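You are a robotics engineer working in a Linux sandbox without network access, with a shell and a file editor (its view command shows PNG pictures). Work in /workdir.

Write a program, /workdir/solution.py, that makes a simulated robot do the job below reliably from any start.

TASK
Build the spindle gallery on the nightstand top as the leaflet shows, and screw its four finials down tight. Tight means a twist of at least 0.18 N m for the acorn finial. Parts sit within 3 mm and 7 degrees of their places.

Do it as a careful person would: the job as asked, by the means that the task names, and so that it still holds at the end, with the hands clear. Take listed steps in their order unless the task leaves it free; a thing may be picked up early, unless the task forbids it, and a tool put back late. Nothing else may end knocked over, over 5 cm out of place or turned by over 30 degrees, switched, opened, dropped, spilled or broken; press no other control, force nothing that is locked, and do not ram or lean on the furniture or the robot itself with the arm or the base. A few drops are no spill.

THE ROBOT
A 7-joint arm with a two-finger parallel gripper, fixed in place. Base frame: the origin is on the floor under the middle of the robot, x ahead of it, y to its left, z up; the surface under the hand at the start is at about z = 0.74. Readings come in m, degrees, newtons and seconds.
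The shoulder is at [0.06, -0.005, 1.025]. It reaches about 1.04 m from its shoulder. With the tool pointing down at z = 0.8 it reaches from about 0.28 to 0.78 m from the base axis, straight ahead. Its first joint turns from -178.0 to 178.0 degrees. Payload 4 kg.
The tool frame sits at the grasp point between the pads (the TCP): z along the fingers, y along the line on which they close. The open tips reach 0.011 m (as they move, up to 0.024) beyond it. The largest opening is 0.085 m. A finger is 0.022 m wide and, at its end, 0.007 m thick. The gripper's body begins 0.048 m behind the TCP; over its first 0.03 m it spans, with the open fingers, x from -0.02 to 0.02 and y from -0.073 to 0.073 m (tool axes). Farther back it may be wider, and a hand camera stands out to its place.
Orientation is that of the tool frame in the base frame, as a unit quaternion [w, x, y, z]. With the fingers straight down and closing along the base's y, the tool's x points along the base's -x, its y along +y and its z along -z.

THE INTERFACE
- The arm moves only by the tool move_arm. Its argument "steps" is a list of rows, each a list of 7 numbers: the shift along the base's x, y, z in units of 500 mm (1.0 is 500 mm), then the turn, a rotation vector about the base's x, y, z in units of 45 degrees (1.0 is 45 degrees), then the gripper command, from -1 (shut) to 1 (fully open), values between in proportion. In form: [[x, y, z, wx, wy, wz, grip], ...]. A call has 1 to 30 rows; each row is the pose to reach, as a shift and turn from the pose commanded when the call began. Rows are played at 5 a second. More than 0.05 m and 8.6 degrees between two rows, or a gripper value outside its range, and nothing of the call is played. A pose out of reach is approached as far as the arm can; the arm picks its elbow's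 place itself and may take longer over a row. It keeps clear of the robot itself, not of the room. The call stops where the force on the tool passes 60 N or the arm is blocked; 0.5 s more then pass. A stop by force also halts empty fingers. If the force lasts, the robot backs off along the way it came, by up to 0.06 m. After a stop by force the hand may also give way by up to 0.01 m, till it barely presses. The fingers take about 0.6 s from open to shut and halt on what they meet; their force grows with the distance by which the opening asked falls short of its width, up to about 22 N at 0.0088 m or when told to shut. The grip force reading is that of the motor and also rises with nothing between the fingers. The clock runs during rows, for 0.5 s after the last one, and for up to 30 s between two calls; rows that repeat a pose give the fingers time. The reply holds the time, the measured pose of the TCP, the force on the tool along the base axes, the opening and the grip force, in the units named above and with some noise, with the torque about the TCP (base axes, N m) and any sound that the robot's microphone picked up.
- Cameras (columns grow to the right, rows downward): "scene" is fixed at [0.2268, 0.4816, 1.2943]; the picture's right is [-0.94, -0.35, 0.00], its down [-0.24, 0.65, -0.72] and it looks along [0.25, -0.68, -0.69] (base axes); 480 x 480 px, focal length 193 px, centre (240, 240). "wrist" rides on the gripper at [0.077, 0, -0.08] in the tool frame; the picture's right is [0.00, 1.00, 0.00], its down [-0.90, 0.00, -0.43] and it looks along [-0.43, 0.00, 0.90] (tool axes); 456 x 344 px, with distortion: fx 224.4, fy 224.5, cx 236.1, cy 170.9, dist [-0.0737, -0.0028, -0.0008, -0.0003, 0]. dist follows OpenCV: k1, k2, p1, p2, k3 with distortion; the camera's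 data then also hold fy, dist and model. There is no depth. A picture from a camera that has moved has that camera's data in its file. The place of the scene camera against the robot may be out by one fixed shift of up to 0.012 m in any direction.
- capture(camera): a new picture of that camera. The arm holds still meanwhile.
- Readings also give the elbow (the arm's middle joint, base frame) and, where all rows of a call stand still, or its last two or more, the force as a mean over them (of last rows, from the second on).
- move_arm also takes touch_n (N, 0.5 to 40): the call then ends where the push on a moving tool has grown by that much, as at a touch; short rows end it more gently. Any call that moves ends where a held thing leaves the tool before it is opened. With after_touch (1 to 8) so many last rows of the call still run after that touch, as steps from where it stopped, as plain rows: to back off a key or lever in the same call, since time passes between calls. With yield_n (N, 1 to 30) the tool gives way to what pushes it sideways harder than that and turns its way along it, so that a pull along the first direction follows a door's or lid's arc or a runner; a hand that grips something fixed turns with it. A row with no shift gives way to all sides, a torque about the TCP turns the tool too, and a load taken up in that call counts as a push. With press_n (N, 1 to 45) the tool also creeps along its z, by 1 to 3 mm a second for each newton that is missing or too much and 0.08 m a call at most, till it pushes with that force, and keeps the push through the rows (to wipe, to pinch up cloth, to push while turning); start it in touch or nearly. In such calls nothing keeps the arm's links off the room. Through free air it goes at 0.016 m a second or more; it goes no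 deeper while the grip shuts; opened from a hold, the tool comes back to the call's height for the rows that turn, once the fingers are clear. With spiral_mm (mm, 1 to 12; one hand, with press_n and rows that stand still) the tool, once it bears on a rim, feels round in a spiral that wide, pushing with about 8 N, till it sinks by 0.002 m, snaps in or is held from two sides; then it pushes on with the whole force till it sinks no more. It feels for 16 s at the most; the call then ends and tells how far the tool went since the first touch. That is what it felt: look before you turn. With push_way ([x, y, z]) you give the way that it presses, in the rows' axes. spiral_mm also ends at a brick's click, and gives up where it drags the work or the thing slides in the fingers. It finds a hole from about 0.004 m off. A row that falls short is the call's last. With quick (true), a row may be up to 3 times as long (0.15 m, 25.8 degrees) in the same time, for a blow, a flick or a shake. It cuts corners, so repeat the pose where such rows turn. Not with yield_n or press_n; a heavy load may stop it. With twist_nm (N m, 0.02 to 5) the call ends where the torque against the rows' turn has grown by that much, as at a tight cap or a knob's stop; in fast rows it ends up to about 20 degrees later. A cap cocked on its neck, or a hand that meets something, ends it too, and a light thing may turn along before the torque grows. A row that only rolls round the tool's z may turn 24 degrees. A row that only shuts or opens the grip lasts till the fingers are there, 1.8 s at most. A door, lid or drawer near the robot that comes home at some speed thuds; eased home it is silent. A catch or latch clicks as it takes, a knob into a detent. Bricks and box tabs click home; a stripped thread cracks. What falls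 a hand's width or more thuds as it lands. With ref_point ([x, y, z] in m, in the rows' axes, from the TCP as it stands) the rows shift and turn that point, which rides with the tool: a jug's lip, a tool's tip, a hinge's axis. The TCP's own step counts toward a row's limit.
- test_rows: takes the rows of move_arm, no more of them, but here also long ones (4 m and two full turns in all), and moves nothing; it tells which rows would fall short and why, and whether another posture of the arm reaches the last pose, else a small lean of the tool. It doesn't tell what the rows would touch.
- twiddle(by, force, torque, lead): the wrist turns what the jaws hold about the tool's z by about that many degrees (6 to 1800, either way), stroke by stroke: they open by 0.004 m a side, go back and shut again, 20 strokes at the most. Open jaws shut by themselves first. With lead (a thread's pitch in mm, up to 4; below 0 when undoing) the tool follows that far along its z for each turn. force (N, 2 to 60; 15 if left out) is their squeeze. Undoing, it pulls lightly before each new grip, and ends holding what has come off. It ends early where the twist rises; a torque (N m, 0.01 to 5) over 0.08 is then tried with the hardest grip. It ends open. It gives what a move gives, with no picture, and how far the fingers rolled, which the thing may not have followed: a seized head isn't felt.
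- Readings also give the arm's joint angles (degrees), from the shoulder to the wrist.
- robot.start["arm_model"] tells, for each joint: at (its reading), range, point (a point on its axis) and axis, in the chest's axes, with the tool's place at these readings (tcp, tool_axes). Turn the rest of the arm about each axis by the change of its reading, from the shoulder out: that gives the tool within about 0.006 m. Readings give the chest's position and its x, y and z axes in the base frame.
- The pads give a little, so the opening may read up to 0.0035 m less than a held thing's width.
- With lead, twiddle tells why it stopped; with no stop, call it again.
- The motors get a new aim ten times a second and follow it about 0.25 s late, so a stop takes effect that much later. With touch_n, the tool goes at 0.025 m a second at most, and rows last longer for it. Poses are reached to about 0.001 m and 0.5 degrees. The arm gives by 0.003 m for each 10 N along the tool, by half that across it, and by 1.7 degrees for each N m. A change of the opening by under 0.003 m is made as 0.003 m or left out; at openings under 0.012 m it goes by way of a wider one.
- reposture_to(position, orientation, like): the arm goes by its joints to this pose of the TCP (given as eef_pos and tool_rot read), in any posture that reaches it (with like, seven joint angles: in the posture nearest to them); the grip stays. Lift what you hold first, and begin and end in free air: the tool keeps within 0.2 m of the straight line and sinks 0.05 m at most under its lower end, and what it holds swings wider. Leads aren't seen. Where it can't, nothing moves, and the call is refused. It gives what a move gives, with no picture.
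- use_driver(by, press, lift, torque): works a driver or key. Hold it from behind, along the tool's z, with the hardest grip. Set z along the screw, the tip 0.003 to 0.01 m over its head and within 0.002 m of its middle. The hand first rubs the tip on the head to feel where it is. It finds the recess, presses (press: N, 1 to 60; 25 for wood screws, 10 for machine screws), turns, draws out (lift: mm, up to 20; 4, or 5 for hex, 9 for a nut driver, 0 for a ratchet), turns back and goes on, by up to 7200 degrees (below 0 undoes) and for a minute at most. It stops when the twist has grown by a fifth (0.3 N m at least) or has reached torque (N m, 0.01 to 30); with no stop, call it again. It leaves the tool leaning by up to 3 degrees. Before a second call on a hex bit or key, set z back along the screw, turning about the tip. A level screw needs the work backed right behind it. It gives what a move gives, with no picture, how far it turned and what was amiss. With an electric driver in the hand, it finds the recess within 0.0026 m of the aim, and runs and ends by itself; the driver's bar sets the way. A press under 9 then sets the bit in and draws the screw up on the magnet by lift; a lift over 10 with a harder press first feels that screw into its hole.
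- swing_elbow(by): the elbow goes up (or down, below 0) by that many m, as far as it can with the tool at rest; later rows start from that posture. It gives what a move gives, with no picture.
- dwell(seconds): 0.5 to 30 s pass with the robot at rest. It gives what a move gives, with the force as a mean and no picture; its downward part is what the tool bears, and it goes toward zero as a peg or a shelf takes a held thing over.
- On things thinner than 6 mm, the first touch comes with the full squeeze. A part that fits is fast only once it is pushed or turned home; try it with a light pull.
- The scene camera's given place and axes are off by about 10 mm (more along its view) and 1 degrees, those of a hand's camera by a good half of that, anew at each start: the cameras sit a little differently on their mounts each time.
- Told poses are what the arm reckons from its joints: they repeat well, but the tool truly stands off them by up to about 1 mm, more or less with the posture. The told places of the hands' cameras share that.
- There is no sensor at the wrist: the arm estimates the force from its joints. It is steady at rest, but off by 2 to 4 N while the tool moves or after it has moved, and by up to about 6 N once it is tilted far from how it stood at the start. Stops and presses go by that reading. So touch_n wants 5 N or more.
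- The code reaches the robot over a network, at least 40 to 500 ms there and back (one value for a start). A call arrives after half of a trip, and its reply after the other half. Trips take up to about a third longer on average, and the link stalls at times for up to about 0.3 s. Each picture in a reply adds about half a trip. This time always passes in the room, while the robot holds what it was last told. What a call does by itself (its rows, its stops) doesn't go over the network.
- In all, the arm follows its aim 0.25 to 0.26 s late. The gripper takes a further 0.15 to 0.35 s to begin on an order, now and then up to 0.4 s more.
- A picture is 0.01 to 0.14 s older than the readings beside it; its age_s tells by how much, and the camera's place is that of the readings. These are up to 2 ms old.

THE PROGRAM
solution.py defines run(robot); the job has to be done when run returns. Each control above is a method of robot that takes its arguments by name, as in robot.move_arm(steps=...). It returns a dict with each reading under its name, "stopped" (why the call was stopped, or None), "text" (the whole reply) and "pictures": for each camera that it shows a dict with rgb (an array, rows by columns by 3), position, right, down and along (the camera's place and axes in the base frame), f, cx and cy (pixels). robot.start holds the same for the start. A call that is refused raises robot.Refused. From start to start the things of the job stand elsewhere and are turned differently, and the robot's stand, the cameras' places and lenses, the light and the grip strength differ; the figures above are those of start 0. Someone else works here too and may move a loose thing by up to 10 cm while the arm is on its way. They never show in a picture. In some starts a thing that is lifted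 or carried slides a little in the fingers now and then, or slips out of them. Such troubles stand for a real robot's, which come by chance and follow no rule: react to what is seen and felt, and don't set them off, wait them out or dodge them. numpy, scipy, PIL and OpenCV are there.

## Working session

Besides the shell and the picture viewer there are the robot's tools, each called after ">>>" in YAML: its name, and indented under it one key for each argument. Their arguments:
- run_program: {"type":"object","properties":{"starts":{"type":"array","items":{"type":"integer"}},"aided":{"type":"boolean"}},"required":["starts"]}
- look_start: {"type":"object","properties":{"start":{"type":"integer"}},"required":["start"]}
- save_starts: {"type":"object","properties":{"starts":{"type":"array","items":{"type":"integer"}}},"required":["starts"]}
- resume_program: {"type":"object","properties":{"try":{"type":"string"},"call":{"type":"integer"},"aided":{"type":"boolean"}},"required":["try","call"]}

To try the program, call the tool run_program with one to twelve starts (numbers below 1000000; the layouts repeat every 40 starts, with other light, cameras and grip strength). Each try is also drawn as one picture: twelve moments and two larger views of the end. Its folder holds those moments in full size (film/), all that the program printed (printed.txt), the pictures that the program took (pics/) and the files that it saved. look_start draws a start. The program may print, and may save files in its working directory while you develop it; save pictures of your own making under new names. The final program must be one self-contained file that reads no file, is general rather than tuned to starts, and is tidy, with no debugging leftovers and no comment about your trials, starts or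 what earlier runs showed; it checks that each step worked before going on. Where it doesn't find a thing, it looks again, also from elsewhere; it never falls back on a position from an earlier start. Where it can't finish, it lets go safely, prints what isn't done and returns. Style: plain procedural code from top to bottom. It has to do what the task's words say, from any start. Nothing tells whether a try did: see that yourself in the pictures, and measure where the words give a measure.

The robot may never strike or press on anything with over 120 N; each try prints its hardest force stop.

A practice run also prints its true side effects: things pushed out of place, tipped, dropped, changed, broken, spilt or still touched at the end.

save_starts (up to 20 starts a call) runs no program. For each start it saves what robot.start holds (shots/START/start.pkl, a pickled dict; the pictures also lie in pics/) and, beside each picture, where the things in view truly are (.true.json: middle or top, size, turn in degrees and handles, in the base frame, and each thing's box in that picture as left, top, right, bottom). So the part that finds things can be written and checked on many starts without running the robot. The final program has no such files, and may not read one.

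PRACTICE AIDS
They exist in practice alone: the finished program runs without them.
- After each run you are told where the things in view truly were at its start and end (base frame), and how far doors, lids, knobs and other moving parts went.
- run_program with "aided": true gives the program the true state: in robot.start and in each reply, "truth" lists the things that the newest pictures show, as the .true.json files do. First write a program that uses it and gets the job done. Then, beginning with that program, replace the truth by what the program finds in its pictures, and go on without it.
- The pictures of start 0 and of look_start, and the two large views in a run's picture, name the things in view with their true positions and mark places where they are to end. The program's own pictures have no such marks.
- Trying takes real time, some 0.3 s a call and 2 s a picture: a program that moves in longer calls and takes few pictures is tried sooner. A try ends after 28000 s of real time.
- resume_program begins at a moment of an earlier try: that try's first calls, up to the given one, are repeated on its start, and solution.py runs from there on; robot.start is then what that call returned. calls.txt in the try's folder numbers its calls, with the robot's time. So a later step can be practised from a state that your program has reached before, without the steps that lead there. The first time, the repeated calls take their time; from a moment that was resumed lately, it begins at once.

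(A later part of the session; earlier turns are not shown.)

```bash
cd /workdir && sed -n 420,830p solution.py
```

```text
def project(pic, points):
    place, axes = camera(pic)
    d = (np.asarray(points) - place) @ axes
    depth = np.maximum(d[..., 2], 1e-3)
    x, y = np.clip(d[..., 0] / depth, -1.5, 1.5), np.clip(d[..., 1] / depth, -1.5, 1.5)
    k1, k2, p1, p2, k3 = pic.raw["dist"]
    r = np.minimum(x * x + y * y, 2.6)
    gain = 1 + r * (k1 + r * (k2 + r * k3))
    x, y = x * gain + 2 * p1 * x * y + p2 * (r + 2 * x * x), y * gain + p1 * (r + 2 * y * y) + 2 * p2 * x * y
    return np.stack([pic.raw["cx"] + pic.raw["f"] * x, pic.raw["cy"] + pic.raw["fy"] * y], axis=-1)


def unproject(pic, pixels, z):
    """Where the rays through these pixels meet the level z."""
    lens = np.array([[pic.raw["f"], 0, pic.raw["cx"]], [0, pic.raw["fy"], pic.raw["cy"]], [0, 0, 1.0]])
    xy = cv2.undistortPoints(np.array(pixels, float).reshape(-1, 1, 2), lens, np.array(pic.raw["dist"], float))[:, 0]
    place, axes = camera(pic)
    rays = np.c_[xy, np.ones(len(xy))] @ axes.T
    return place + rays * ((z - place[2]) / np.minimum(rays[:, 2:], -1e-3))


def sample(image, pixels, outside=0.0):
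    pixels = pixels.astype(np.float32)
    return cv2.remap(image, pixels[..., 0], pixels[..., 1], cv2.INTER_LINEAR,
                     borderMode=cv2.BORDER_CONSTANT, borderValue=(outside,) * 3)


def outline(pic, points, spacing=3.0):
    """Points along the silhouette of a convex body, and their level outward normals."""
    place, _ = camera(pic)
    shadow = (points[:, :2] - place[:2]) / np.maximum(place[2] - points[:, 2:], 0.005)
    order = cv2.convexHull(shadow.astype(np.float32), returnPoints=False).ravel()
    corners, ahead = points[order], points[np.roll(order, -1)]
    sides = shadow[np.roll(order, -1)] - shadow[order]
    lengths = np.linalg.norm(sides, axis=1) + 1e-9
    ends = np.cumsum(lengths)
    marks = np.linspace(0, ends[-1], int(np.clip(ends[-1] * pic.raw["f"] / spacing, 16, 400)), endpoint=False)
    side = np.searchsorted(ends, marks, side="right")
    share = (1 - (ends[side] - marks) / lengths[side])[:, None]
    normals = np.c_[sides[:, 1], -sides[:, 0], np.zeros(len(sides))] / lengths[:, None]
    return corners[side] * (1 - share) + ahead[side] * share, normals[side]


def covered(pic, bodies):
    """The pixels that these convex bodies fill."""
    mask = np.zeros(pic.rgb.shape[:2], np.uint8)
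    for points in bodies:
        cv2.fillPoly(mask, [np.round(project(pic, outline(pic, points)[0])).astype(np.int32)], 1)
    return mask.astype(np.float32)


def blind(pic):
    """The pixels that the gripper hides."""
    if pic.blind is None:
        mask = np.zeros(pic.rgb.shape[:2], np.uint8)
        for low, high in hand_boxes(pic.opening):
            corners = np.array(list(product((low[0], high[0]), (low[1], high[1]), (max(low[2], -0.09), high[2]))))
            pixels = project(pic, pic.tool_pos + corners @ pic.tool_rot.T)
            cv2.fillConvexPoly(mask, cv2.convexHull(np.round(pixels).astype(np.int32)), 1)
        pic.blind = cv2.dilate(mask, np.ones((7, 7), np.uint8)).astype(np.float32)
    return pic.blind


def known(but=None):
    """All things whose places are known."""
    return [part for part in [S.top, S.rack, S.leaflet, *S.loose, *map(goal_of, S.built)] if part and part is not but]


def hidden(pic, but=None):
    """The pixels filled by the gripper, by what it holds and by all things but one."""
    things = [part for part in known(but) if part.kind != "leaflet"]
    things += [carried(S.held, pic.tool_pos, pic.tool_rot)] if S.held and but is not S.held else []
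    return np.maximum(blind(pic), covered(pic, [cloud(part) for part in things]))


def tints(pic, pixels):
    """How much redder and how much bluer than the bench the picture is at these pixels."""
    tint = sample(pic.tint, pixels) - S.bench_tint
    return tint[..., 0], tint[..., 1]


def crossings(pic, points, normals, span):
    """Pixels across an outline at each of its points, half a pixel apart; and a pixel's size there."""
    pixel = 0.0005 / np.linalg.norm(project(pic, points + 0.0005 * normals) - project(pic, points), axis=1).clip(1e-3)
    steps = np.arange(-2 * span - 7, 2 * span + 8)
    return project(pic, points[:, None] + normals[:, None] * (pixel[:, None] * steps / 2)[..., None]), pixel


def window(values, first, last):
    """For each place along the crossings, the mean of the samples from first to last beside it."""
    return np.mean([values[:, 7 + i:values.shape[1] - 7 + i] for i in range(first, last + 1)], axis=0)


def wood_edges(pic, pixels, clear):
    """The sample at which wood gives way to the bench on each crossing, and whether it does."""
    red, blue = tints(pic, pixels)
    inner, outer = window(red, -6, -1), window(red, 1, 6)
    plain = (window(red, 4, 7) < 0.4 * inner + 0.01) & (window(red, 4, 7) < 0.1) & (window(blue, 4, 7) < 0.1)
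    nearness = 1 - 0.3 * np.abs(np.linspace(-1, 1, inner.shape[1]))
    score = np.where(plain & clear & (inner - outer > 0.08), inner - outer, 0.0) * nearness
    best = score.argmax(axis=1)
    colours = sample(pic.rgb, pixels)[np.arange(len(best))[:, None], best[:, None] + np.arange(15)]
    wood, bench = colours[:, :3].mean(axis=1), colours[:, -3:].mean(axis=1)
    contrast = wood - bench
    share = ((colours[:, 2:-2] - bench[:, None]) * contrast[:, None]).sum(axis=2) / ((contrast ** 2).sum(axis=1)[:, None] + 1.0)
    return best + share.clip(-0.1, 1.1).sum(axis=1) - 5.5, score.max(axis=1) > 0


def face_edges(pic, pixels, clear):
    """The sample at which a bright wooden face first falls off on each crossing, and whether it does."""
    light = sample(pic.rgb, pixels)[..., 0]
    inner = window(light, -7, -4)
    fall = (window(light, -3, -1) - window(light, 1, 3)) / (inner + 6.0)
    peak = (fall >= np.roll(fall, 1, axis=1)) & (fall >= np.roll(fall, -1, axis=1)) & (fall > 0.09)
    valid = peak & clear & (window(tints(pic, pixels)[0], -7, -4) > 0.12) & (inner > 0.75 * np.median(inner[:, 0]))
    valid[:, [0, -1]] = False
    best = valid.argmax(axis=1).clip(1, None)
    before, crest, after = fall[np.arange(len(best))[:, None], best[:, None] + np.arange(-1, 2)].T
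    return best + ((after - before) / (2 * (2 * crest - before - after) + 1e-6)).clip(-1, 1), valid.any(axis=1)


def fit(part, pics, span=8):
    """Shifts and turns a thing until its outline lies on the edges in the pictures: for a board, that of its face.

    Returns the share of the visible outline that matches, and how uncertain the place is.
    """
    board = part.kind in ("top", "rack")
    masks = [hidden(pic, part) for pic in pics]
    for reach in (span, max(span // 2, 2), 2, 2):
        rows, values, weights, visible = [], [], [], 0
        for pic, mask in zip(pics, masks):
            points, normals = outline(pic, cloud(part)[1::2] if board else cloud(part))
            pixels, pixel = crossings(pic, points, normals, reach)
            clear = window(sample(mask, pixels, 1.0), -7, 7) == 0
            place, found = wood_edges(pic, pixels, clear)
            if board:
                side_shows = ((camera(pic)[0] - points) * normals).sum(axis=1) > 0.004
                rim, seen = face_edges(pic, pixels, clear)
                place, found = np.where(side_shows, rim, place), np.where(side_shows, 0.4 * seen, found)
            arm = np.cross(points - part.pos, normals)[:, 2] * (part.kind in BOXES)
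            rows.append(np.c_[normals[:, :2], arm])
            values.append((place / 2 - reach) * pixel)
            weights.append(found / pixel)
            visible += clear[:, 2 * reach].sum()
        rows, values, weights = np.vstack(rows), np.concatenate(values), np.concatenate(weights)
        if np.count_nonzero(weights) < 8:
            return 0.0, 1.0
        change = np.zeros(3)
        for slack in np.geomspace(reach, max(reach / 4, 0.5), 6):
            miss = (values - rows @ change) * weights
            trust = weights ** 2 / (1 + (miss / slack) ** 2) ** 2
            normal = rows.T @ (rows * trust[:, None]) + np.diag([1e4, 1e4, 1e2])
            change = np.linalg.solve(normal, rows.T @ (values * trust))
        move(part, change, math.degrees(change[2]))
    quality = np.count_nonzero((weights > 0) & (np.abs(miss) < 1.2)) / max(visible, 1)
    return min(quality, 1.0), math.sqrt(np.trace(np.linalg.inv(normal)[:2, :2]))


def dot(pic, point, size, search=0.004, axes=np.eye(3)):
    """The middle of the dark hole with this radius near a point, in the plane through it, or None."""
    cell = size / 8
    half = int((search + 2 * size) / cell)
    x, y = np.meshgrid(np.arange(-half, half + 1) * cell, np.arange(-half, half + 1) * cell)
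    places = point + x[..., None] * axes[:, 0] + y[..., None] * axes[:, 1]
    pixels = project(pic, places)
    light = np.log(sample(pic.rgb, pixels, 1.0)[..., 0] + 6.0)
    inside = np.hypot(*np.mgrid[-16:17, -16:17])
    disc, ring = (inside <= 7).astype(np.float32), ((inside >= 10) & (inside <= 12.5)).astype(np.float32)
    response = cv2.filter2D(light, -1, ring / ring.sum() - disc / disc.sum())
    response[np.hypot(x, y) > search] = 0
    row, col = np.unravel_index(response.argmax(), response.shape)
    if response[row, col] < 0.2:
        return None
    centre = places[row, col]
    spokes = np.array([unit(a) for a in range(0, 360, 15)]) @ axes.T
    steps = np.linspace(0.3, 1.6, 27) * size
    for _ in range(3):
        pixels = project(pic, centre + spokes[:, None] * steps[:, None])
        if not (pixels > 1).all() or not (pixels < np.array(pic.rgb.shape[1::-1]) - 2).all():
            return None
        red = sample(pic.rgb, pixels)[..., 0]
        face, dark = red[:, -4:].mean(axis=1, keepdims=True), red[:, :8].mean(axis=1, keepdims=True)
        good = (face > 1.25 * dark + 2)[:, 0] & (face > 0.7 * np.median(face))[:, 0]
        if good.sum() < 17:
            return None
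        rim = steps[0] + ((face - red) / np.maximum(face - dark, 1)).clip(0, 1).sum(axis=1) * (steps[1] - steps[0])
        design = np.c_[spokes @ axes[:, :2], np.ones(len(spokes))]
        trust = good * 1.0
        for _ in range(3):
            shift = np.linalg.lstsq(design * trust[:, None], rim * trust, rcond=None)[0]
            trust = good / (1 + ((rim - design @ shift) / (0.08 * size)) ** 2)
        centre = centre + axes[:, :2] @ shift[:2]
    return centre if abs(shift[2] / size - 1) < 0.3 and trust.mean() > 0.5 else None


def dark_spots(pic, z):
    """All small dark spots on a bright ground, as places at the level z."""
    red = cv2.GaussianBlur(pic.rgb[..., 0], (0, 0), 0.7)
    around = cv2.morphologyEx(red, cv2.MORPH_CLOSE, cv2.getStructuringElement(cv2.MORPH_ELLIPSE, (17, 17)))
    count, _, stats, centres = cv2.connectedComponentsWithStats(((red < 0.82 * around) & (around > 60)).astype(np.uint8))
    keep = [i for i in range(1, count) if 3 <= stats[i, 4] <= 220 and max(stats[i, 2:4]) < 2 * min(stats[i, 2:4]) + 2]
    return unproject(pic, centres[keep], z) if keep else np.zeros((0, 3))


def spot_top(pic):
    """The nightstand top, from the pattern of its empty holes, or None."""
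    spots = dark_spots(pic, S.bench + TOP_FACE)
    gaps = flat(spots[:, None] - spots)
    best, most = None, 7.0
    for i, j in zip(*np.nonzero(np.abs(gaps - 0.18) < 0.016)):
        scale = gaps[i, j] / 0.18
        top = thing("top", (spots[i] + spots[j]) / 2, heading(spots[j] - spots[i]))
        top.pos = at(top, (0.0, -0.072 * scale))
        misses = flat(at(top, np.array(HOLES) * scale)[:, None] - spots).min(axis=1)
        score = (1 - (misses / 0.012).clip(0, 1) ** 2).sum()
        if score > most:
            best, most = top, score
    return best


def sight_holes(pic, top):
    """Pairs of hole number and pixel for the top's holes in a picture, given its rough place."""
    expected = at(top, HOLES, TOP_FACE)
    spots = dark_spots(pic, expected[0, 2])
    shifts = (spots[:, None] - expected).reshape(-1, 3)
    shifts = shifts[flat(shifts) < 0.03]
    if not len(shifts):
        return []
    votes = (flat(shifts[:, None] - shifts) < 0.007).sum(axis=1)
    shift = np.median(shifts[flat(shifts - shifts[votes.argmax()]) < 0.007], axis=0)
    found = [(i, dot(pic, place + shift, 0.004, 0.008)) for i, place in enumerate(expected)]
    return [(i, project(pic, place)) for i, place in found if place is not None] if votes.max() >= 4 else []


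def adjust_mount(sightings, top):
    """Solves for the camera mount's error, the top's place and the bench's height. Returns the error in pixels.

    The arm's own error shifts a picture as a whole, more so in a leaning posture, so such a shift counts for little.
    """
    def misses(x):
        S.mount, top.pos, top.rot = x[:6], x[6:9], spun(math.degrees(x[9]))
        holes = at(top, HOLES, TOP_FACE)
        errors = [x[:3] * 30, x[3:6] * 20, [(x[8] - 0.74) * 1000]]
        for pic, seen in sightings:
            miss = project(pic, holes[[i for i, _ in seen]]) - [pixel for _, pixel in seen]
            errors.append((miss - (0.7 if pic.tool_rot[2, 2] < -0.99 else 0.9) * miss.mean(axis=0)).ravel())
        return np.concatenate(errors)

    start = np.r_[S.mount, top.pos, math.radians(yaw_of(top))]
    errors = misses(least_squares(misses, start, loss="soft_l1", f_scale=0.4, x_scale=0.01).x)
    S.bench = top.pos[2]
    return np.median(np.abs(errors))


def learn_bench_tint(pics, top):
    ring = [(x, y) for x in np.linspace(-0.18, 0.18, 25) for y in np.linspace(-0.12, 0.12, 17) if abs(x) > 0.17 or abs(y) > 0.11]
    found = []
    for pic in pics:
        pixels = project(pic, at(top, ring))[None]
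        found.append(sample(pic.tint, pixels)[sample(blind(pic), pixels, 1.0) == 0])
    found = np.concatenate(found)
    S.bench_tint = np.median(found[found[:, 0] < np.percentile(found[:, 0], 70)], axis=0)


# ---------------------------------------------------------------- the map of the bench

CELL = 0.0025


def grid():
    """Cells of the bench round the top: rows follow y and columns follow x."""
    steps = np.arange(-300, 301) * CELL
    x, y = np.meshgrid(S.map_middle[0] + steps, S.map_middle[1] + steps)
    return np.dstack([x, y, np.full_like(x, S.bench)])


def cells_of(points):
    return (np.asarray(points)[..., :2] - S.map_middle[:2]) / CELL + 300


def footprint(part, margin=0.0):
    mask = np.zeros((601, 601), np.uint8)
    cv2.fillConvexPoly(mask, cv2.convexHull(np.round(cells_of(cloud(part)) * 16).astype(np.int32)), 1, shift=4)
    return (cv2.distanceTransform(1 - mask, cv2.DIST_L2, 3) - cv2.distanceTransform(mask, cv2.DIST_L2, 3)) * CELL < margin


def carve(pics, height):
    """For each cell at a height: whether all views show wood there, whether they show the bench, or paper."""
    places = grid() + height * UP
    views, wood, bench, paper = np.zeros((4, 601, 601))
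    for pic in pics:
        pixels = project(pic, places)
        seen = sample(blind(pic), pixels, 1.0) == 0
        red, blue = tints(pic, pixels)
        views += seen
        wood += seen & (red - 0.7 * np.maximum(blue, 0) > 0.13)
        bench += seen & (np.abs(red) < 0.08) & (blue < 0.06)
        paper += seen & (blue > 0.11) & (red > 0.04)
    enough = views >= 2
    return enough & (wood > 0.85 * views), enough & (bench > 0.7 * views), enough & (paper > 0.85 * views)


def matches(values, bands, allowed, yaws, apart=0.02):
    """The scores, places and yaws at which a pattern fits a map, best first. A band is a weight, a half length and y limits."""
    half = int(max(band[1] for band in bands) / CELL * 1.5) + 2
    y, x = np.mgrid[-half:half + 1, -half:half + 1] * CELL
    best, best_yaw = np.full((601, 601), -1.0, np.float32), np.zeros((601, 601))
    for yaw in yaws:
        along, across = x * unit(yaw)[0] + y * unit(yaw)[1], y * unit(yaw)[0] - x * unit(yaw)[1]
        kernel, taken = np.zeros(x.shape, np.float32), np.zeros(x.shape, bool)
        for weight, length, low, high in bands:
            band = (np.abs(along) <= length) & (across >= low) & (across <= high) & ~taken
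            kernel, taken = kernel + np.float32(weight / band.sum()) * band, taken | band
        score = cv2.filter2D(values.astype(np.float32), -1, kernel)
        better = allowed & (score > best)
        best[better], best_yaw[better] = score[better], yaw
    while True:
        row, col = np.unravel_index(best.argmax(), best.shape)
        yield best[row, col], S.map_middle[:2] + (np.array([col, row]) - 300) * CELL, best_yaw[row, col]
        cv2.circle(best, (int(col), int(row)), int(apart / CELL), -1.0, -1)


def oblong(length, width, margin=0.01):
    """The pattern of a filled oblong with nothing round it."""
    return [(1.0, length / 2, -width / 2, width / 2), (-0.6, length / 2 + margin, -width / 2 - margin, width / 2 + margin)]


def find_box(kind, wood, allowed, yaws):
    score, xy, yaw = next(matches(wood, oblong(*BOXES[kind][:2]), allowed, yaws))
    return thing(kind, xy, yaw) if score > 0.55 else None


def find_leaflet(paper, bench):
    length, depth, _ = BOXES["leaflet"]
    bands = [(0.5, length / 2, 0.0, 0.025), (-0.5, length / 2 + 0.02, -0.015, 0.015)]
    allowed = (flat(grid() - S.top.pos) < 0.55) & S.surface
    score, xy, yaw = next(matches(paper * 1.0 - bench, bands, allowed, azimuth(S.top.pos) - 90 + np.arange(-70, 71, 2)))
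    return thing("leaflet", xy + depth / 2 * unit(yaw + 90)[:2], yaw) if score > 0.5 else None


def bench_surface(bench):
    """The cells of the bench: the hull of the plain patches that reach up to the top."""
    plain = cv2.morphologyEx(bench.astype(np.uint8), cv2.MORPH_OPEN, np.ones((5, 5), np.uint8))
    _, labels = cv2.connectedComponents(plain | footprint(S.top, 0.02))
    joined = np.argwhere((labels == labels[tuple(cells_of(S.top.pos).astype(int)[::-1])]) & (plain > 0))
    return cv2.fillConvexPoly(np.zeros_like(plain), cv2.convexHull(joined[:, ::-1].astype(np.int32)), 1) > 0


def racked(hole):
    part = thing("spindle", at(S.rack, hole), yaw_of(S.rack), TOP_FACE - TENON)
    part.hole = hole
    return part


def map_bench(pics):
    """Finds the top, the rack, the leaflet and the bench's extent in the pictures of a survey."""
    wood, (_, bench, paper) = carve(pics, 0.008)[0], carve(pics, 0.0)
    if fit(S.top, pics, 4)[0] < 0.6:
        S.top = find_box("top", wood, flat(grid() - S.top.pos) < 0.16, yaw_of(S.top) + np.arange(-60, 61, 2)) or S.top
        if fit(S.top, pics, 4)[0] < 0.5:
            raise Trouble("the nightstand top is not to be seen")
    S.surface = bench_surface(bench)
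    S.leaflet = find_leaflet(paper, bench) or S.leaflet
    if S.rack is None:
        for part in known():
            wood &= S.surface & ~footprint(part, 0.004)
        S.rack = find_box("rack", wood, S.surface, range(0, 90, 3))
        if S.rack:
            fit(S.rack, pics, 4)
            S.loose += [racked(hole) for hole in RACK_HOLES]


# ---------------------------------------------------------------- the loose parts

def over(board, points, margin=0.0):
    return (np.abs((points - board.pos) @ board.rot)[..., :2] < np.array(BOXES[board.kind][:2]) / 2 + margin).all(axis=-1)


def beside(board, points):
    """How far the nearest of these points lies from a board's outline, seen from above; below zero within it."""
    half = np.r_[np.array(BOXES[board.kind][:2]) / 2, 1.0]
    return gap((points - board.pos) @ board.rot, np.array([(-half, half)]))


def ground(points):
    """How high over the bench a thing comes to rest at these places."""
    return TOP_FACE * (over(S.top, points) | over(S.rack, points))


def likeness(pic, kind):
    """How much each pixel looks like a part of this kind rather than the bench or a board; NaN where a known thing shows.

    A spindle is yellower than the boards, and the other parts are darker; the blue channel cancels shadows.
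    """
    def pin(foot, size, height):
        return foot + np.array([size * unit(a) + z * UP for z in (0, height) for a in range(0, 360, 30)])

    red, blue = np.moveaxis(pic.tint - S.bench_tint.astype(np.float32), 2, 0)
    image = np.clip((red - 0.7 * np.maximum(blue, 0) - 0.04) / 0.14, 0, 1)
    bodies = [pin(hole, 0.004, 0.0) for hole in [*at(S.top, HOLES, TOP_FACE), *at(S.rack, RACK_HOLES, TOP_FACE)]]
    bodies += [pin(foot, 0.003, ROD_TIP - TOP_FACE) for foot in at(S.top, RODS, TOP_FACE)]
    bodies += [cloud(part) for part in known() if part.kind in COUNTS]
    bodies += [cloud(carried(S.held, pic.tool_pos, pic.tool_rot))] if S.held else []
    unknown = np.maximum(blind(pic), cv2.dilate(covered(pic, bodies), np.ones((3, 3)))) > 0
    for board, balance in ((S.top, 0.55), (S.rack, 0.9)):
        shade = -(red + balance * blue) / 0.06 if kind == "spindle" else (2.5 * blue - pic.light) / 0.5
        face = cv2.erode(covered(pic, [cloud(board)[1::2]]), np.ones((5, 5))) > 0
        unknown |= ~face & (cv2.dilate(covered(pic, [cloud(board)]), np.ones((5, 5))) > 0)
        if face.any():
            blur = WIDTHS[kind] * pic.raw["f"] / max(np.linalg.norm(camera(pic)[0] - board.pos), 0.12)
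```

```bash
cd /workdir && sed -n 830,1240p solution.py
```

```text
            blur = WIDTHS[kind] * pic.raw["f"] / max(np.linalg.norm(camera(pic)[0] - board.pos), 0.12)
            bare = (face & ~unknown) + np.float32(1e-6)
            around = cv2.GaussianBlur(shade * bare, (0, 0), blur) / cv2.GaussianBlur(bare, (0, 0), blur)
            image[face] = np.clip(shade - around + 0.25, -0.5, 1.0)[face]
    return np.where(unknown, np.float32(np.nan), image)


def match(part, views, span):
    """Shifts and turns a part to where likeness within its outline most exceeds that around it. Returns by how much."""
    turns = range(-2, 3) if part.kind in BOXES or lies(part) else (0,)
    arm = flat(cloud(part) - middle(part)).max()
    ends = max(arm / WIDTHS[part.kind] - 0.7, 0.0)
    steps = np.array([(x, y, turn) for x in range(-2, 3) for y in range(-2, 3) for turn in turns])
    for size in (span / 2, span / 4, span / 10):
        shifts, angles = size * steps * [1, 1, 0], size * steps[:, 2] / (arm + 0.005)
        sums, counts = np.zeros((2, len(steps), 2))
        for pic, image in views:
            rim, normals = outline(pic, cloud(part))
            points = np.vstack([rim + offset * normals for offset in (-0.004, -0.0015, 0.0015, 0.004)])
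            pixels = project(pic, points + shifts[:, None] + angles[:, None, None] * np.cross(UP, points - middle(part)))
            values = sample(image, pixels, np.nan).reshape(len(steps), 2, -1)
            weights = np.tile(1 + ends * (normals @ unit(yaw_of(part))) ** 2, 2)
            sums += np.nan_to_num(values - 0.3) @ weights
            counts += np.isfinite(values) @ weights + 0.1 * weights.sum() * (sample(blind(pic), pixels[:1], 1.0) == 0).mean()
        means = sums / (counts + 10)
        best = (means[:, 0] - means[:, 1]).argmax()
        move(part, shifts[best], math.degrees(angles[best]))
    return means[best, 0] - means[best, 1]


def best_posture(kind, xy, yaw, views):
    """The score and the posture, standing or lying, that best suit the pictures at a place."""
    height = ground(np.r_[xy[:2], 0.0])
    turns = {"spindle": (0,), "post": (0, 60, 120), "finial": range(0, 360, 45)}.get(kind, ())
    views = sorted(views, key=lambda view: flat(project(view[0], np.r_[xy[:2], S.bench]) - (228, 120)))[:8]
    parts = [thing(kind, xy, yaw, height)] + [lying(kind, xy, yaw + turn, height) for turn in turns]
    parts += [tipped(kind, xy, yaw, height)] * (kind in BOXES and kind in S.dropped)
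    return max(((match(part, views, 0.008) - 0.03 * (not upright(part)), part) for part in parts), key=lambda pair: pair[0])


def mosaic(views, height):
    """The mean likeness over each cell of the map, so high above its ground."""
    places = grid() + (ground(grid()) + height)[..., None] * UP
    values = np.array([sample(image, project(pic, places), np.nan) for pic, image in views])
    return np.nansum(values, axis=0) / (np.isfinite(values).sum(axis=0) + 1)


def map_clutter(pics):
    """Notes what else looks like wood while all parts are accounted for."""
    clutter = mosaic([(pic, likeness(pic, "spindle")) for pic in pics], 0.0065) > 0.3
    for part in known():
        clutter &= ~footprint(part, 0.02)
    S.clutter = cv2.dilate(clutter.astype(np.uint8), np.ones((9, 9)))


def suspects(kind, pics):
    """Where a missing part may be, on the bench or on a board, each with a score. Clutter and earlier misses count against it."""
    views = [(pic, likeness(pic, kind)) for pic in pics]
    length, width = BOXES[kind][0] if kind in BOXES else PROFILES[kind][-1][0], WIDTHS[kind]
    allowed = S.surface & (radius(grid()) < 0.95) & ~footprint(S.leaflet)
    for size, height in [(length, width / 2)] + [(width, 0.03)] * (kind in ("post", "spindle")):
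        mean = mosaic(views, height) * (1 - 0.4 * S.clutter)
        peaks = matches(mean, oblong(size, 0.8 * width), allowed, np.arange(0, 180, 0.6 / size), 0.025)
        for fill, xy, yaw in islice(peaks, 5 + 3 * missing(kind)):
            if fill > 0.1:
                score, part = best_posture(kind, xy, yaw, views)
                misses = sum(flat(middle(part) - miss) < 0.02 for miss in S.misses)
                yield score - 0.1 * misses - 0.17 * sample(S.clutter, cells_of(xy)[None, None]).item(), part


def missing(kind):
    return COUNTS[kind] - sum(part.kind == kind for part in [*S.loose, *S.built, S.held] if part)


def orderly(part, pics):
    """Whether a part stands upright on the bench with a clear outline. If so, its place is corrected."""
    pos, rot = part.pos, part.rot
    if upright(part) and part.kind != "spindle" and pos[2] < S.bench + 0.005 and fit(part, pics, 4)[0] > 0.5:
        return True
    part.pos, part.rot = pos, rot
    return False


def take_stock(pics, least):
    """Keeps the loose parts that are still in their places, and looks for the others."""
    S.loose = [part for part in S.loose if part.hole or not part.stray and orderly(part, pics)]
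    for kinds in (["long rail"], ["short rail"], ["post", "finial"], ["spindle"]):
        found = [pair for kind in kinds if missing(kind) for pair in suspects(kind, pics)]
        for score, part in sorted(found, key=lambda pair: -pair[0]):
            core = footprint(part, -0.005)
            if score > least and missing(part.kind) and not any((core & footprint(other)).any() for other in S.loose):
                S.loose.append(part)
                part.stray = score < 0.5 or part.kind in S.dropped or not orderly(part, pics)


# ---------------------------------------------------------------- choosing grips

TURNS = sorted(range(-150, 181, 30), key=abs)


def standing_grips(part, steepest):
    """The ways to hold a part from above, best first: the part in the tool frame, and the roll with which the hand takes it.

    An overturned rail is held by its uppermost part, so that it can be tipped.
    """
    kind, rail, heights = part.kind, part.kind in BOXES, cloud(part)[:, 2]
    origin = relative(part, np.r_[middle(part)[:2], heights.min()], spun(yaw_of(part)))
    least = 0.0025 if upright(part) else np.ptp(heights) - 0.0085
    alongs = {"long rail": (0.06, 0.072, 0.085, 0.1), "short rail": (0.0, 0.015, 0.03, 0.045)}.get(kind, (0.0,))
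    pitches = [pitch for pitch in (0, 8, -8, 15, -15, 25, -25, 35, 45, 55) if abs(pitch) <= steepest]
    for pitch, roll, along, yaw in product(pitches, (0, 6, -6, 12, -12) if rail else (0,), alongs, (0, 180) if rail else (0,)):
        rot = orientation(yaw, pitch)
        p = along * unit(yaw) + GRIP_HEIGHTS[kind] * UP - 0.01 * rot[:, 2]
        tips = p[2] + 0.024 * rot[2, 2] - 0.011 * abs(rot[2, 0]) - 0.026 * abs(math.sin(math.radians(roll)))
        yield relative(origin, p + max(least - tips, 0.0) * UP, rot), roll


def lying_grips(kind):
    """The ways to hold a lying part: by its sides, where a leaning hand can also stand it up, or else by its ends."""
    origin = lying(kind, np.zeros(2), 0.0, -S.bench)
    spacing, count = {"finial": (0.0, 0), "post": (0.01, 2), "spindle": (0.007, 4)}[kind]
    alongs = sorted(spacing * np.arange(count, -count - 1, -1), key=abs)
    by_sides = product((0, -40, 55, -30, 20, -20, 35, -10), alongs, (0, 180))
    by_ends = product((0, 15, -15, 30, -30), (0, 0.007, -0.007), (90, -90))
    if kind == "finial":
        by_ends = product((0, 15, 30, -20), (0,), (25, -25, 155, -155, 90, -90))
    choices = [(yaw, pitch, along * unit(0)) for pitch, along, yaw in by_sides]
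    choices += [(yaw, pitch, side * unit(90)) for pitch, side, yaw in by_ends]
    for yaw, pitch, tip in choices:
        rot = orientation(yaw, pitch)
        reach = finger_reach(girth(relative(origin, tip, rot)))
        yield relative(origin, tip + (0.001 + 0.011 * abs(rot[2, 0])) * UP - reach * rot[:, 2], rot), 0


def tool_for(held, goal, spin=0.0, roll=0.0):
    """The tool's pose that brings what it holds onto a goal, spun about the plumb line."""
    rot = spun(spin) @ goal.rot @ held.rot.T
    p = middle(goal) - rot @ middle(held)
    rolled = Rotation.from_rotvec(roll * goal.rot[:, 0], degrees=True).as_matrix() @ rot
    return p + 0.01 * (rot[:, 2] - rolled[:, 2]), rolled


def on_edge(rot):
    """Whether the hand is rolled so far that one finger is under what it holds."""
    return bool(abs(rot[2, 1]) > 0.5)


def best_way(held, goal, rise, points, roll=0.0, facing=None):
    """How the hand best comes down to a goal from so high above, with its camera toward facing if it can; or None."""
    spins = (0, 180) if goal.kind in BOXES or lies(goal) else range(0, 360, 10)
    spins = (0,) if goal.kind == "short rail" or goal.kind == "finial" and lies(goal) else spins
    floor = cloud(goal)[:, 2].min() if goal.stray else S.bench
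    points = points[(flat(points - goal.pos) < 0.3) & (points[:, 2] > floor + 0.001)]
    ways = []
    for spin in spins:
        p, rot = tool_for(held, goal, spin, roll)
        tips = p[2] + finger_reach(girth(held)) * rot[2, 2] - 0.011 * abs(rot[2, 0])
        if tips > floor and reachable(p, rot) and reachable(p + rise * UP, rot) and lowest(p, rot) > floor + 0.01:
            turn = polar(p, rot)[3] if facing is None else wrap(heading(rot[:, 0]) - facing)
            near = points[flat(points - p) < 0.14 + 0.3 * flat(rot[:, 2])]
            path = [p] + [p + 0.02 * UP] * bool(rot[2, 2] > -0.99) + [p - 0.02 * unit(heading(rot[:, 2]))] * on_edge(rot)
            for slack in (0.007, 0.0045, 0.0025):
                width = girth(held) + 2 * slack
                free = min(room(point, rot, width, near) for point in path)
                worth = min(free, slack + 0.001) - 0.003 * (turn / 180) ** 2
                ways.append(SimpleNamespace(worth=worth, free=free, spin=spin, roll=roll, width=width))
                if free > slack:
                    break
    return max(ways, key=lambda way: way.worth, default=None)


def obstacles(but=None):
    return np.vstack([skin(part) for part in known(but)])


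def may_lean(part):
    """Whether a lying part is so close to something that one end may rest on it."""
    points = obstacles(part)
    points = (points[points[:, 2] > cloud(part)[:, 2].min() + 0.004] - middle(part)) @ part.rot
    return ((np.abs(points[:, 1]) < 0.01) & (np.abs(points[:, 2]) < MIDDLES[part.kind] + 0.008)).any()


def choose_grip(part, goal, steepest=70):
    """A grip that suits both where a part is and its goal, with the way to take it; or None."""
    points = obstacles(part)
    best, most = None, S.margin
    for held, roll in lying_grips(part.kind) if lies(part) else standing_grips(part, steepest):
        pick = tool_for(held, goal)[1][2, 2] < -0.3 and best_way(held, part, 0.04, points, roll)
        put = pick and pick.free > most and best_way(held, goal, ENTRIES[part.kind] + 0.012, points)
        if put and min(pick.free, put.free) > most:
            best, most = (held, pick), min(pick.free, put.free) + 0.001
            if most > 0.0045:
                break
    return best


def free_places(part, posture, turns=(0,), spacing=8):
    """Clear places for a part, on the bench and within easy reach: the roomy ones first, and of those the nearest."""
    clear = S.surface.copy()
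    for other in known(part):
        clear &= ~footprint(other, 0.03 if other.kind == "leaflet" else 0.0)
    space = cv2.distanceTransform(np.pad(clear[1:-1, 1:-1], 1).astype(np.uint8), cv2.DIST_L2, 3) * CELL
    for least, most in ((0.04, 1.0), (0.02, 0.04)):
        cells = grid()[::spacing, ::spacing][space[::spacing, ::spacing] > least + 0.015]
        cells = cells[(radius(cells) > 0.33) & (radius(cells) < 0.64) & (flat(cells - part.pos) > 0.04 * (not part.stray))]
        for xy, turn in product(cells[np.argsort(flat(cells - part.pos))], turns):
            place = posture(part.kind, xy, yaw_of(part) + turn)
            cols, rows = np.clip(cells_of(skin(place)).astype(int), 0, 600).T
            if least < space[rows, cols].min() <= most:
                yield place


def side_views(rail):
    """The poses from which the wrist camera sees a rail's side."""
    points = obstacles(rail)
    views = ((0.23, -12, -4.5), (0.2, 40, 25.5), (0.28, -6, -4.5), (0.26, 30, 28), (0.26, -22, -4.5), (0.29, 42, 25.5))
    for skew, (distance, pitch, above), side in product((0, 20, -20, 35, -35), views, (90, -90)):
        p, rot = view_pose(rail.pos, distance, yaw_of(rail) + side + skew, pitch, above)
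        if reachable(p, rot) and room(p, rot, FULL_OPEN, points) > 0.02:
            yield p, rot


def stands(part, goal):
    """Places where a part can stand upright, and from which it can be taken to its goal."""
    if part.kind == "spindle":
        places = [racked(hole) for hole in RACK_HOLES if all(other.hole != hole for other in S.loose)]
    else:
        places = free_places(part, thing, (0, 30, -30, 60, -60, 90) if part.kind in BOXES else (0,), 20 if lies(part) else 8)
    places = (place for place in places if part.kind != "short rail" or any(side_views(place)))
    return (place for place in islice(places, 30) if choose_grip(place, goal, STEEPEST[part.kind]))


# ---------------------------------------------------------------- finding everything

def find_top():
    """Finds the nightstand top, and measures the camera's mount on its holes."""
    for turn in (20, 55, -15, 90, -50, 38, 3, 73, -85, 125, 20, 55):
        S.mount = np.zeros(6)
        travel(*pose_of([0.5, turn, S.bench + 0.33, 0, 30, 0]))
        wide = look()
        top, sightings = spot_top(wide), []
        for yaw, pitch in ((0, 25), (-75, 0), (-150, 0), (0, 0), (75, 0), (150, 0), (40, 15)) if top else ():
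            p, rot = view_pose(at(top, (0, 0), TOP_FACE), 0.26 if pitch else 0.24, azimuth(top.pos) + yaw, pitch, 10)
            if reachable(p, rot):
                travel(p, rot, max(p[2], S.bench + 0.185))
                pic = look()
                seen = sight_holes(pic, top)
                if seen:
                    sightings.append((pic, seen))
                    adjust_mount(sightings, top)
        if len(sightings) >= 4:
            seen = sight_holes(wide, top)
            error = adjust_mount(sightings + [(wide, seen)] * bool(seen), top)
        if len(sightings) >= 4 and error < 0.3:
            learn_bench_tint([pic for pic, _ in sightings], top)
            S.top, S.home, S.map_middle = top, top.pos, top.pos
            return
    raise Trouble("the nightstand top was not found")


def close_views(target):
    """Pictures of a place from up to three sides."""
    pics, points = [], obstacles()
    for distance, (yaw, pitch) in product((0.2, 0.26), ((-80, -5), (80, -5), (0, 45), (0, 5), (-35, 30), (35, 30))):
        p, rot = view_pose(target, distance, azimuth(target) + yaw, pitch, 8)
        if len(pics) < 3 and reachable(p, rot) and room(p, rot, FULL_OPEN, points) > 0.02:
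            S.width = FULL_OPEN
            travel(p, rot)
            pics.append(look())
    return pics


def survey():
    """Looks the bench over; where parts are missing, again from other places and from closer."""
    S.width = S.width if S.held else FULL_OPEN
    for least, shift, outer, inner in ((0.45, 0, 0.52, 0.36), (0.33, 12, 0.58, 0.41), (0.22, -12, 0.46, 0.32)):
        side = azimuth(S.top.pos) + shift
        keys = [[outer, side + turn, S.bench + 0.33, 0, 32, 0] for turn in range(50, -76, -25)]
        keys += [[inner, side + turn, S.bench + 0.31, 0, 12, 0] for turn in range(-70, 36, 35)]
        pics = []
        for key in keys:
            travel(*pose_of(key), key[2])
            pics.append(look())
        map_bench(pics)
        if S.rack and S.leaflet:
            if shift and not S.held:
                pics += close_views(S.top.pos) + close_views(S.rack.pos)
            take_stock(pics, least)
            if not any(missing(kind) for kind in COUNTS):
                if not S.clutter.any():
                    map_clutter(pics)
                return
    if not (S.rack and S.leaflet):
        raise Trouble("the rack or the leaflet was not found")


def inspect(stray):
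    """Looks at a stray part from close by. Returns it as it shows there."""
    S.loose = [other for other in S.loose if other is not stray]
    pics = close_views(middle(stray))
    score, part = best_posture(stray.kind, middle(stray), yaw_of(stray), [(pic, likeness(pic, stray.kind)) for pic in pics])
    if score < 0.3:
        S.misses.append(middle(stray))
        raise Trouble(f"a {part.kind} is not where it seemed to be")
    S.loose.append(part)
    part.stray = not orderly(part, pics) or part.kind in BOXES and part.kind in S.dropped
    return part


def sight(part, pics, span=10, most=0.001, least=0.6):
    """Corrects a thing's place from pictures if it shows well there. Returns whether it did."""
    pos, rot, pic = part.pos, part.rot, pics[-1]
    quality, doubt = fit(part, pics, span)
    if part.kind in ("top", "rack") and quality >= least:
        holes = at(part, HOLES if part is S.top else RACK_HOLES, TOP_FACE)
        holes = holes[(sample(hidden(pic, part), project(pic, holes[None]), 1.0)[0] == 0) & (flat(holes - pic.tool_pos) < 0.11)]
        shifts = [found - hole for hole in holes for found in [dot(pic, hole, 0.004)] if found is not None]
        if shifts:
            part.pos, doubt = part.pos + np.median(shifts, axis=0), 0.0
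    if quality < least or doubt > most:
        part.pos, part.rot = pos, rot
        return False
    return True


def find_notch(rail):
    """Looks at a short rail from beside it, and sets its x toward its notched end. Returns whether the notch showed."""
    evidence, S.width = 0.0, FULL_OPEN
    for p, rot in islice(side_views(rail), 8):
        travel(p, rot)
        pic = look()
        if sight(rail, [pic], 6, 0.002):
            side = 0.011 * np.sign((camera(pic)[0] - rail.pos) @ rail.rot[:, 1])
            spots = [[at(rail, (end * x, side), z) for x in (0.067, 0.072, 0.077) for z in (0.002, 0.004)] for end in (1, -1)]
            pixels = project(pic, np.array(spots))
            red = tints(pic, pixels)[0].mean(axis=1)
            if not sample(hidden(pic, rail), pixels, 1.0).any():
                evidence += red[1] - red[0]
        if abs(evidence) > 0.12:
            break
    move(rail, (0.0, 0.0), 180 * (evidence < 0))
    return abs(evidence) > 0.08


# ---------------------------------------------------------------- handling

def hover(p, rot, low, high):
    """The highest pose within reach between these heights over p."""
    return next((p + up * UP for up in np.arange(high, low, -0.005) if reachable(p + up * UP, rot)), p + low * UP), rot


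def sink(z, step=0.001, **options):
    """Moves straight up or down to a height. Returns whether it got there."""
    return glide(np.r_[S.aim[:2], z], step=step, **options)


def too_high(goal):
    """Presses on a placed part with the fingertips. Returns how far it stands above its seat; below zero if it is not there."""
    S.width = 0.012 if goal.kind == "post" else 0.0
    excesses = []
    for x in {"long rail": (-0.1, 0.1), "short rail": (-0.04, 0.04)}.get(goal.kind, (0.0,)):
        point = at(goal, (x, 0.0), cloud(goal)[:, 2].max() - goal.pos[2])
        for pitch in range(0, 41, 5):
            rot = orientation(azimuth(point), pitch)
            p = point - rot @ [-0.008 * (pitch > 0), 0.0, finger_reach(S.width) - 0.0012]
            if reachable(p + 0.04 * UP, rot):
                break
        travel(p + 0.04 * UP, rot, p[2] + 0.04)
        sink(p[2] + 0.008, 0.004, touch_n=8) and sink(p[2] - 0.008, touch_n=10 if goal.kind in BOXES else 6)
        excesses.append(S.pos[2] - p[2])
        sink(S.aim[2] + 0.02, 0.01)
    return max(excesses, key=abs)


def straighten(spindle):
    """Closes the fingers loosely round a spindle from two sides, which rights it if it leans in its hole."""
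    points = obstacles()
    points = points[flat(points - spindle.pos) > 0.01]
    for turn in (45, 135):
        yaws = sorted(yaw_of(spindle) + turn + np.array([0, 180]), key=lambda yaw: abs(wrap(yaw - azimuth(spindle.pos))))
        for width, height, pitch, yaw in product((0.064, 0.052, 0.04, 0.03), (0.03, 0.04, 0.05), (0, 10, 20, 30, -15, 40), yaws):
            rot = orientation(yaw, pitch)
            p, above = spindle.pos + np.outer((height, 0.1), UP) - 0.017 * rot[:, 2]
            if reachable(p, rot) and reachable(above, rot) and min(room(p, rot, w, points) for w in (width, 0.017)) > 0.002:
                S.width = width
                travel(above, rot, above[2] if flat(S.pos - p) < 0.06 else None)
                if glide(p, rot, 0.004, touch_n=6):
                    set_opening(0.017)
                S.width = max(S.width, 0.028)
                sink(above[2], 0.008)
                break


def in_its_hole(spindle):
    """Rights a spindle, and feels whether it then stands in its hole."""
    straighten(spindle)
    return abs(too_high(spindle)) < 0.003


def clasp(part, held, way):
    """Comes down over a part and grips it. For a lying part, the fingertips first feel for the ground."""
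    p, rot = tool_for(held, part, way.spin, way.roll)
    S.taken = part
    settle(p + 0.035 * UP, rot)
    if not glide(p + 0.003 * lies(part) * UP, rot, 0.004, touch_n=7) and S.pos[2] > p[2] + 0.003:
        sink(S.aim[2] + 0.04, 0.01)
        raise Trouble(f"something is in the way at a {part.kind}")
    if lies(part):
        rise = 0.001 - (finger_reach(girth(held)) - finger_reach(way.width)) * rot[2, 2]
        sink(p[2] - rise - 0.005, touch_n=6)
        p[2] = np.clip(S.pos[2] + rise, p[2] - 0.002, p[2] + 0.003)
```

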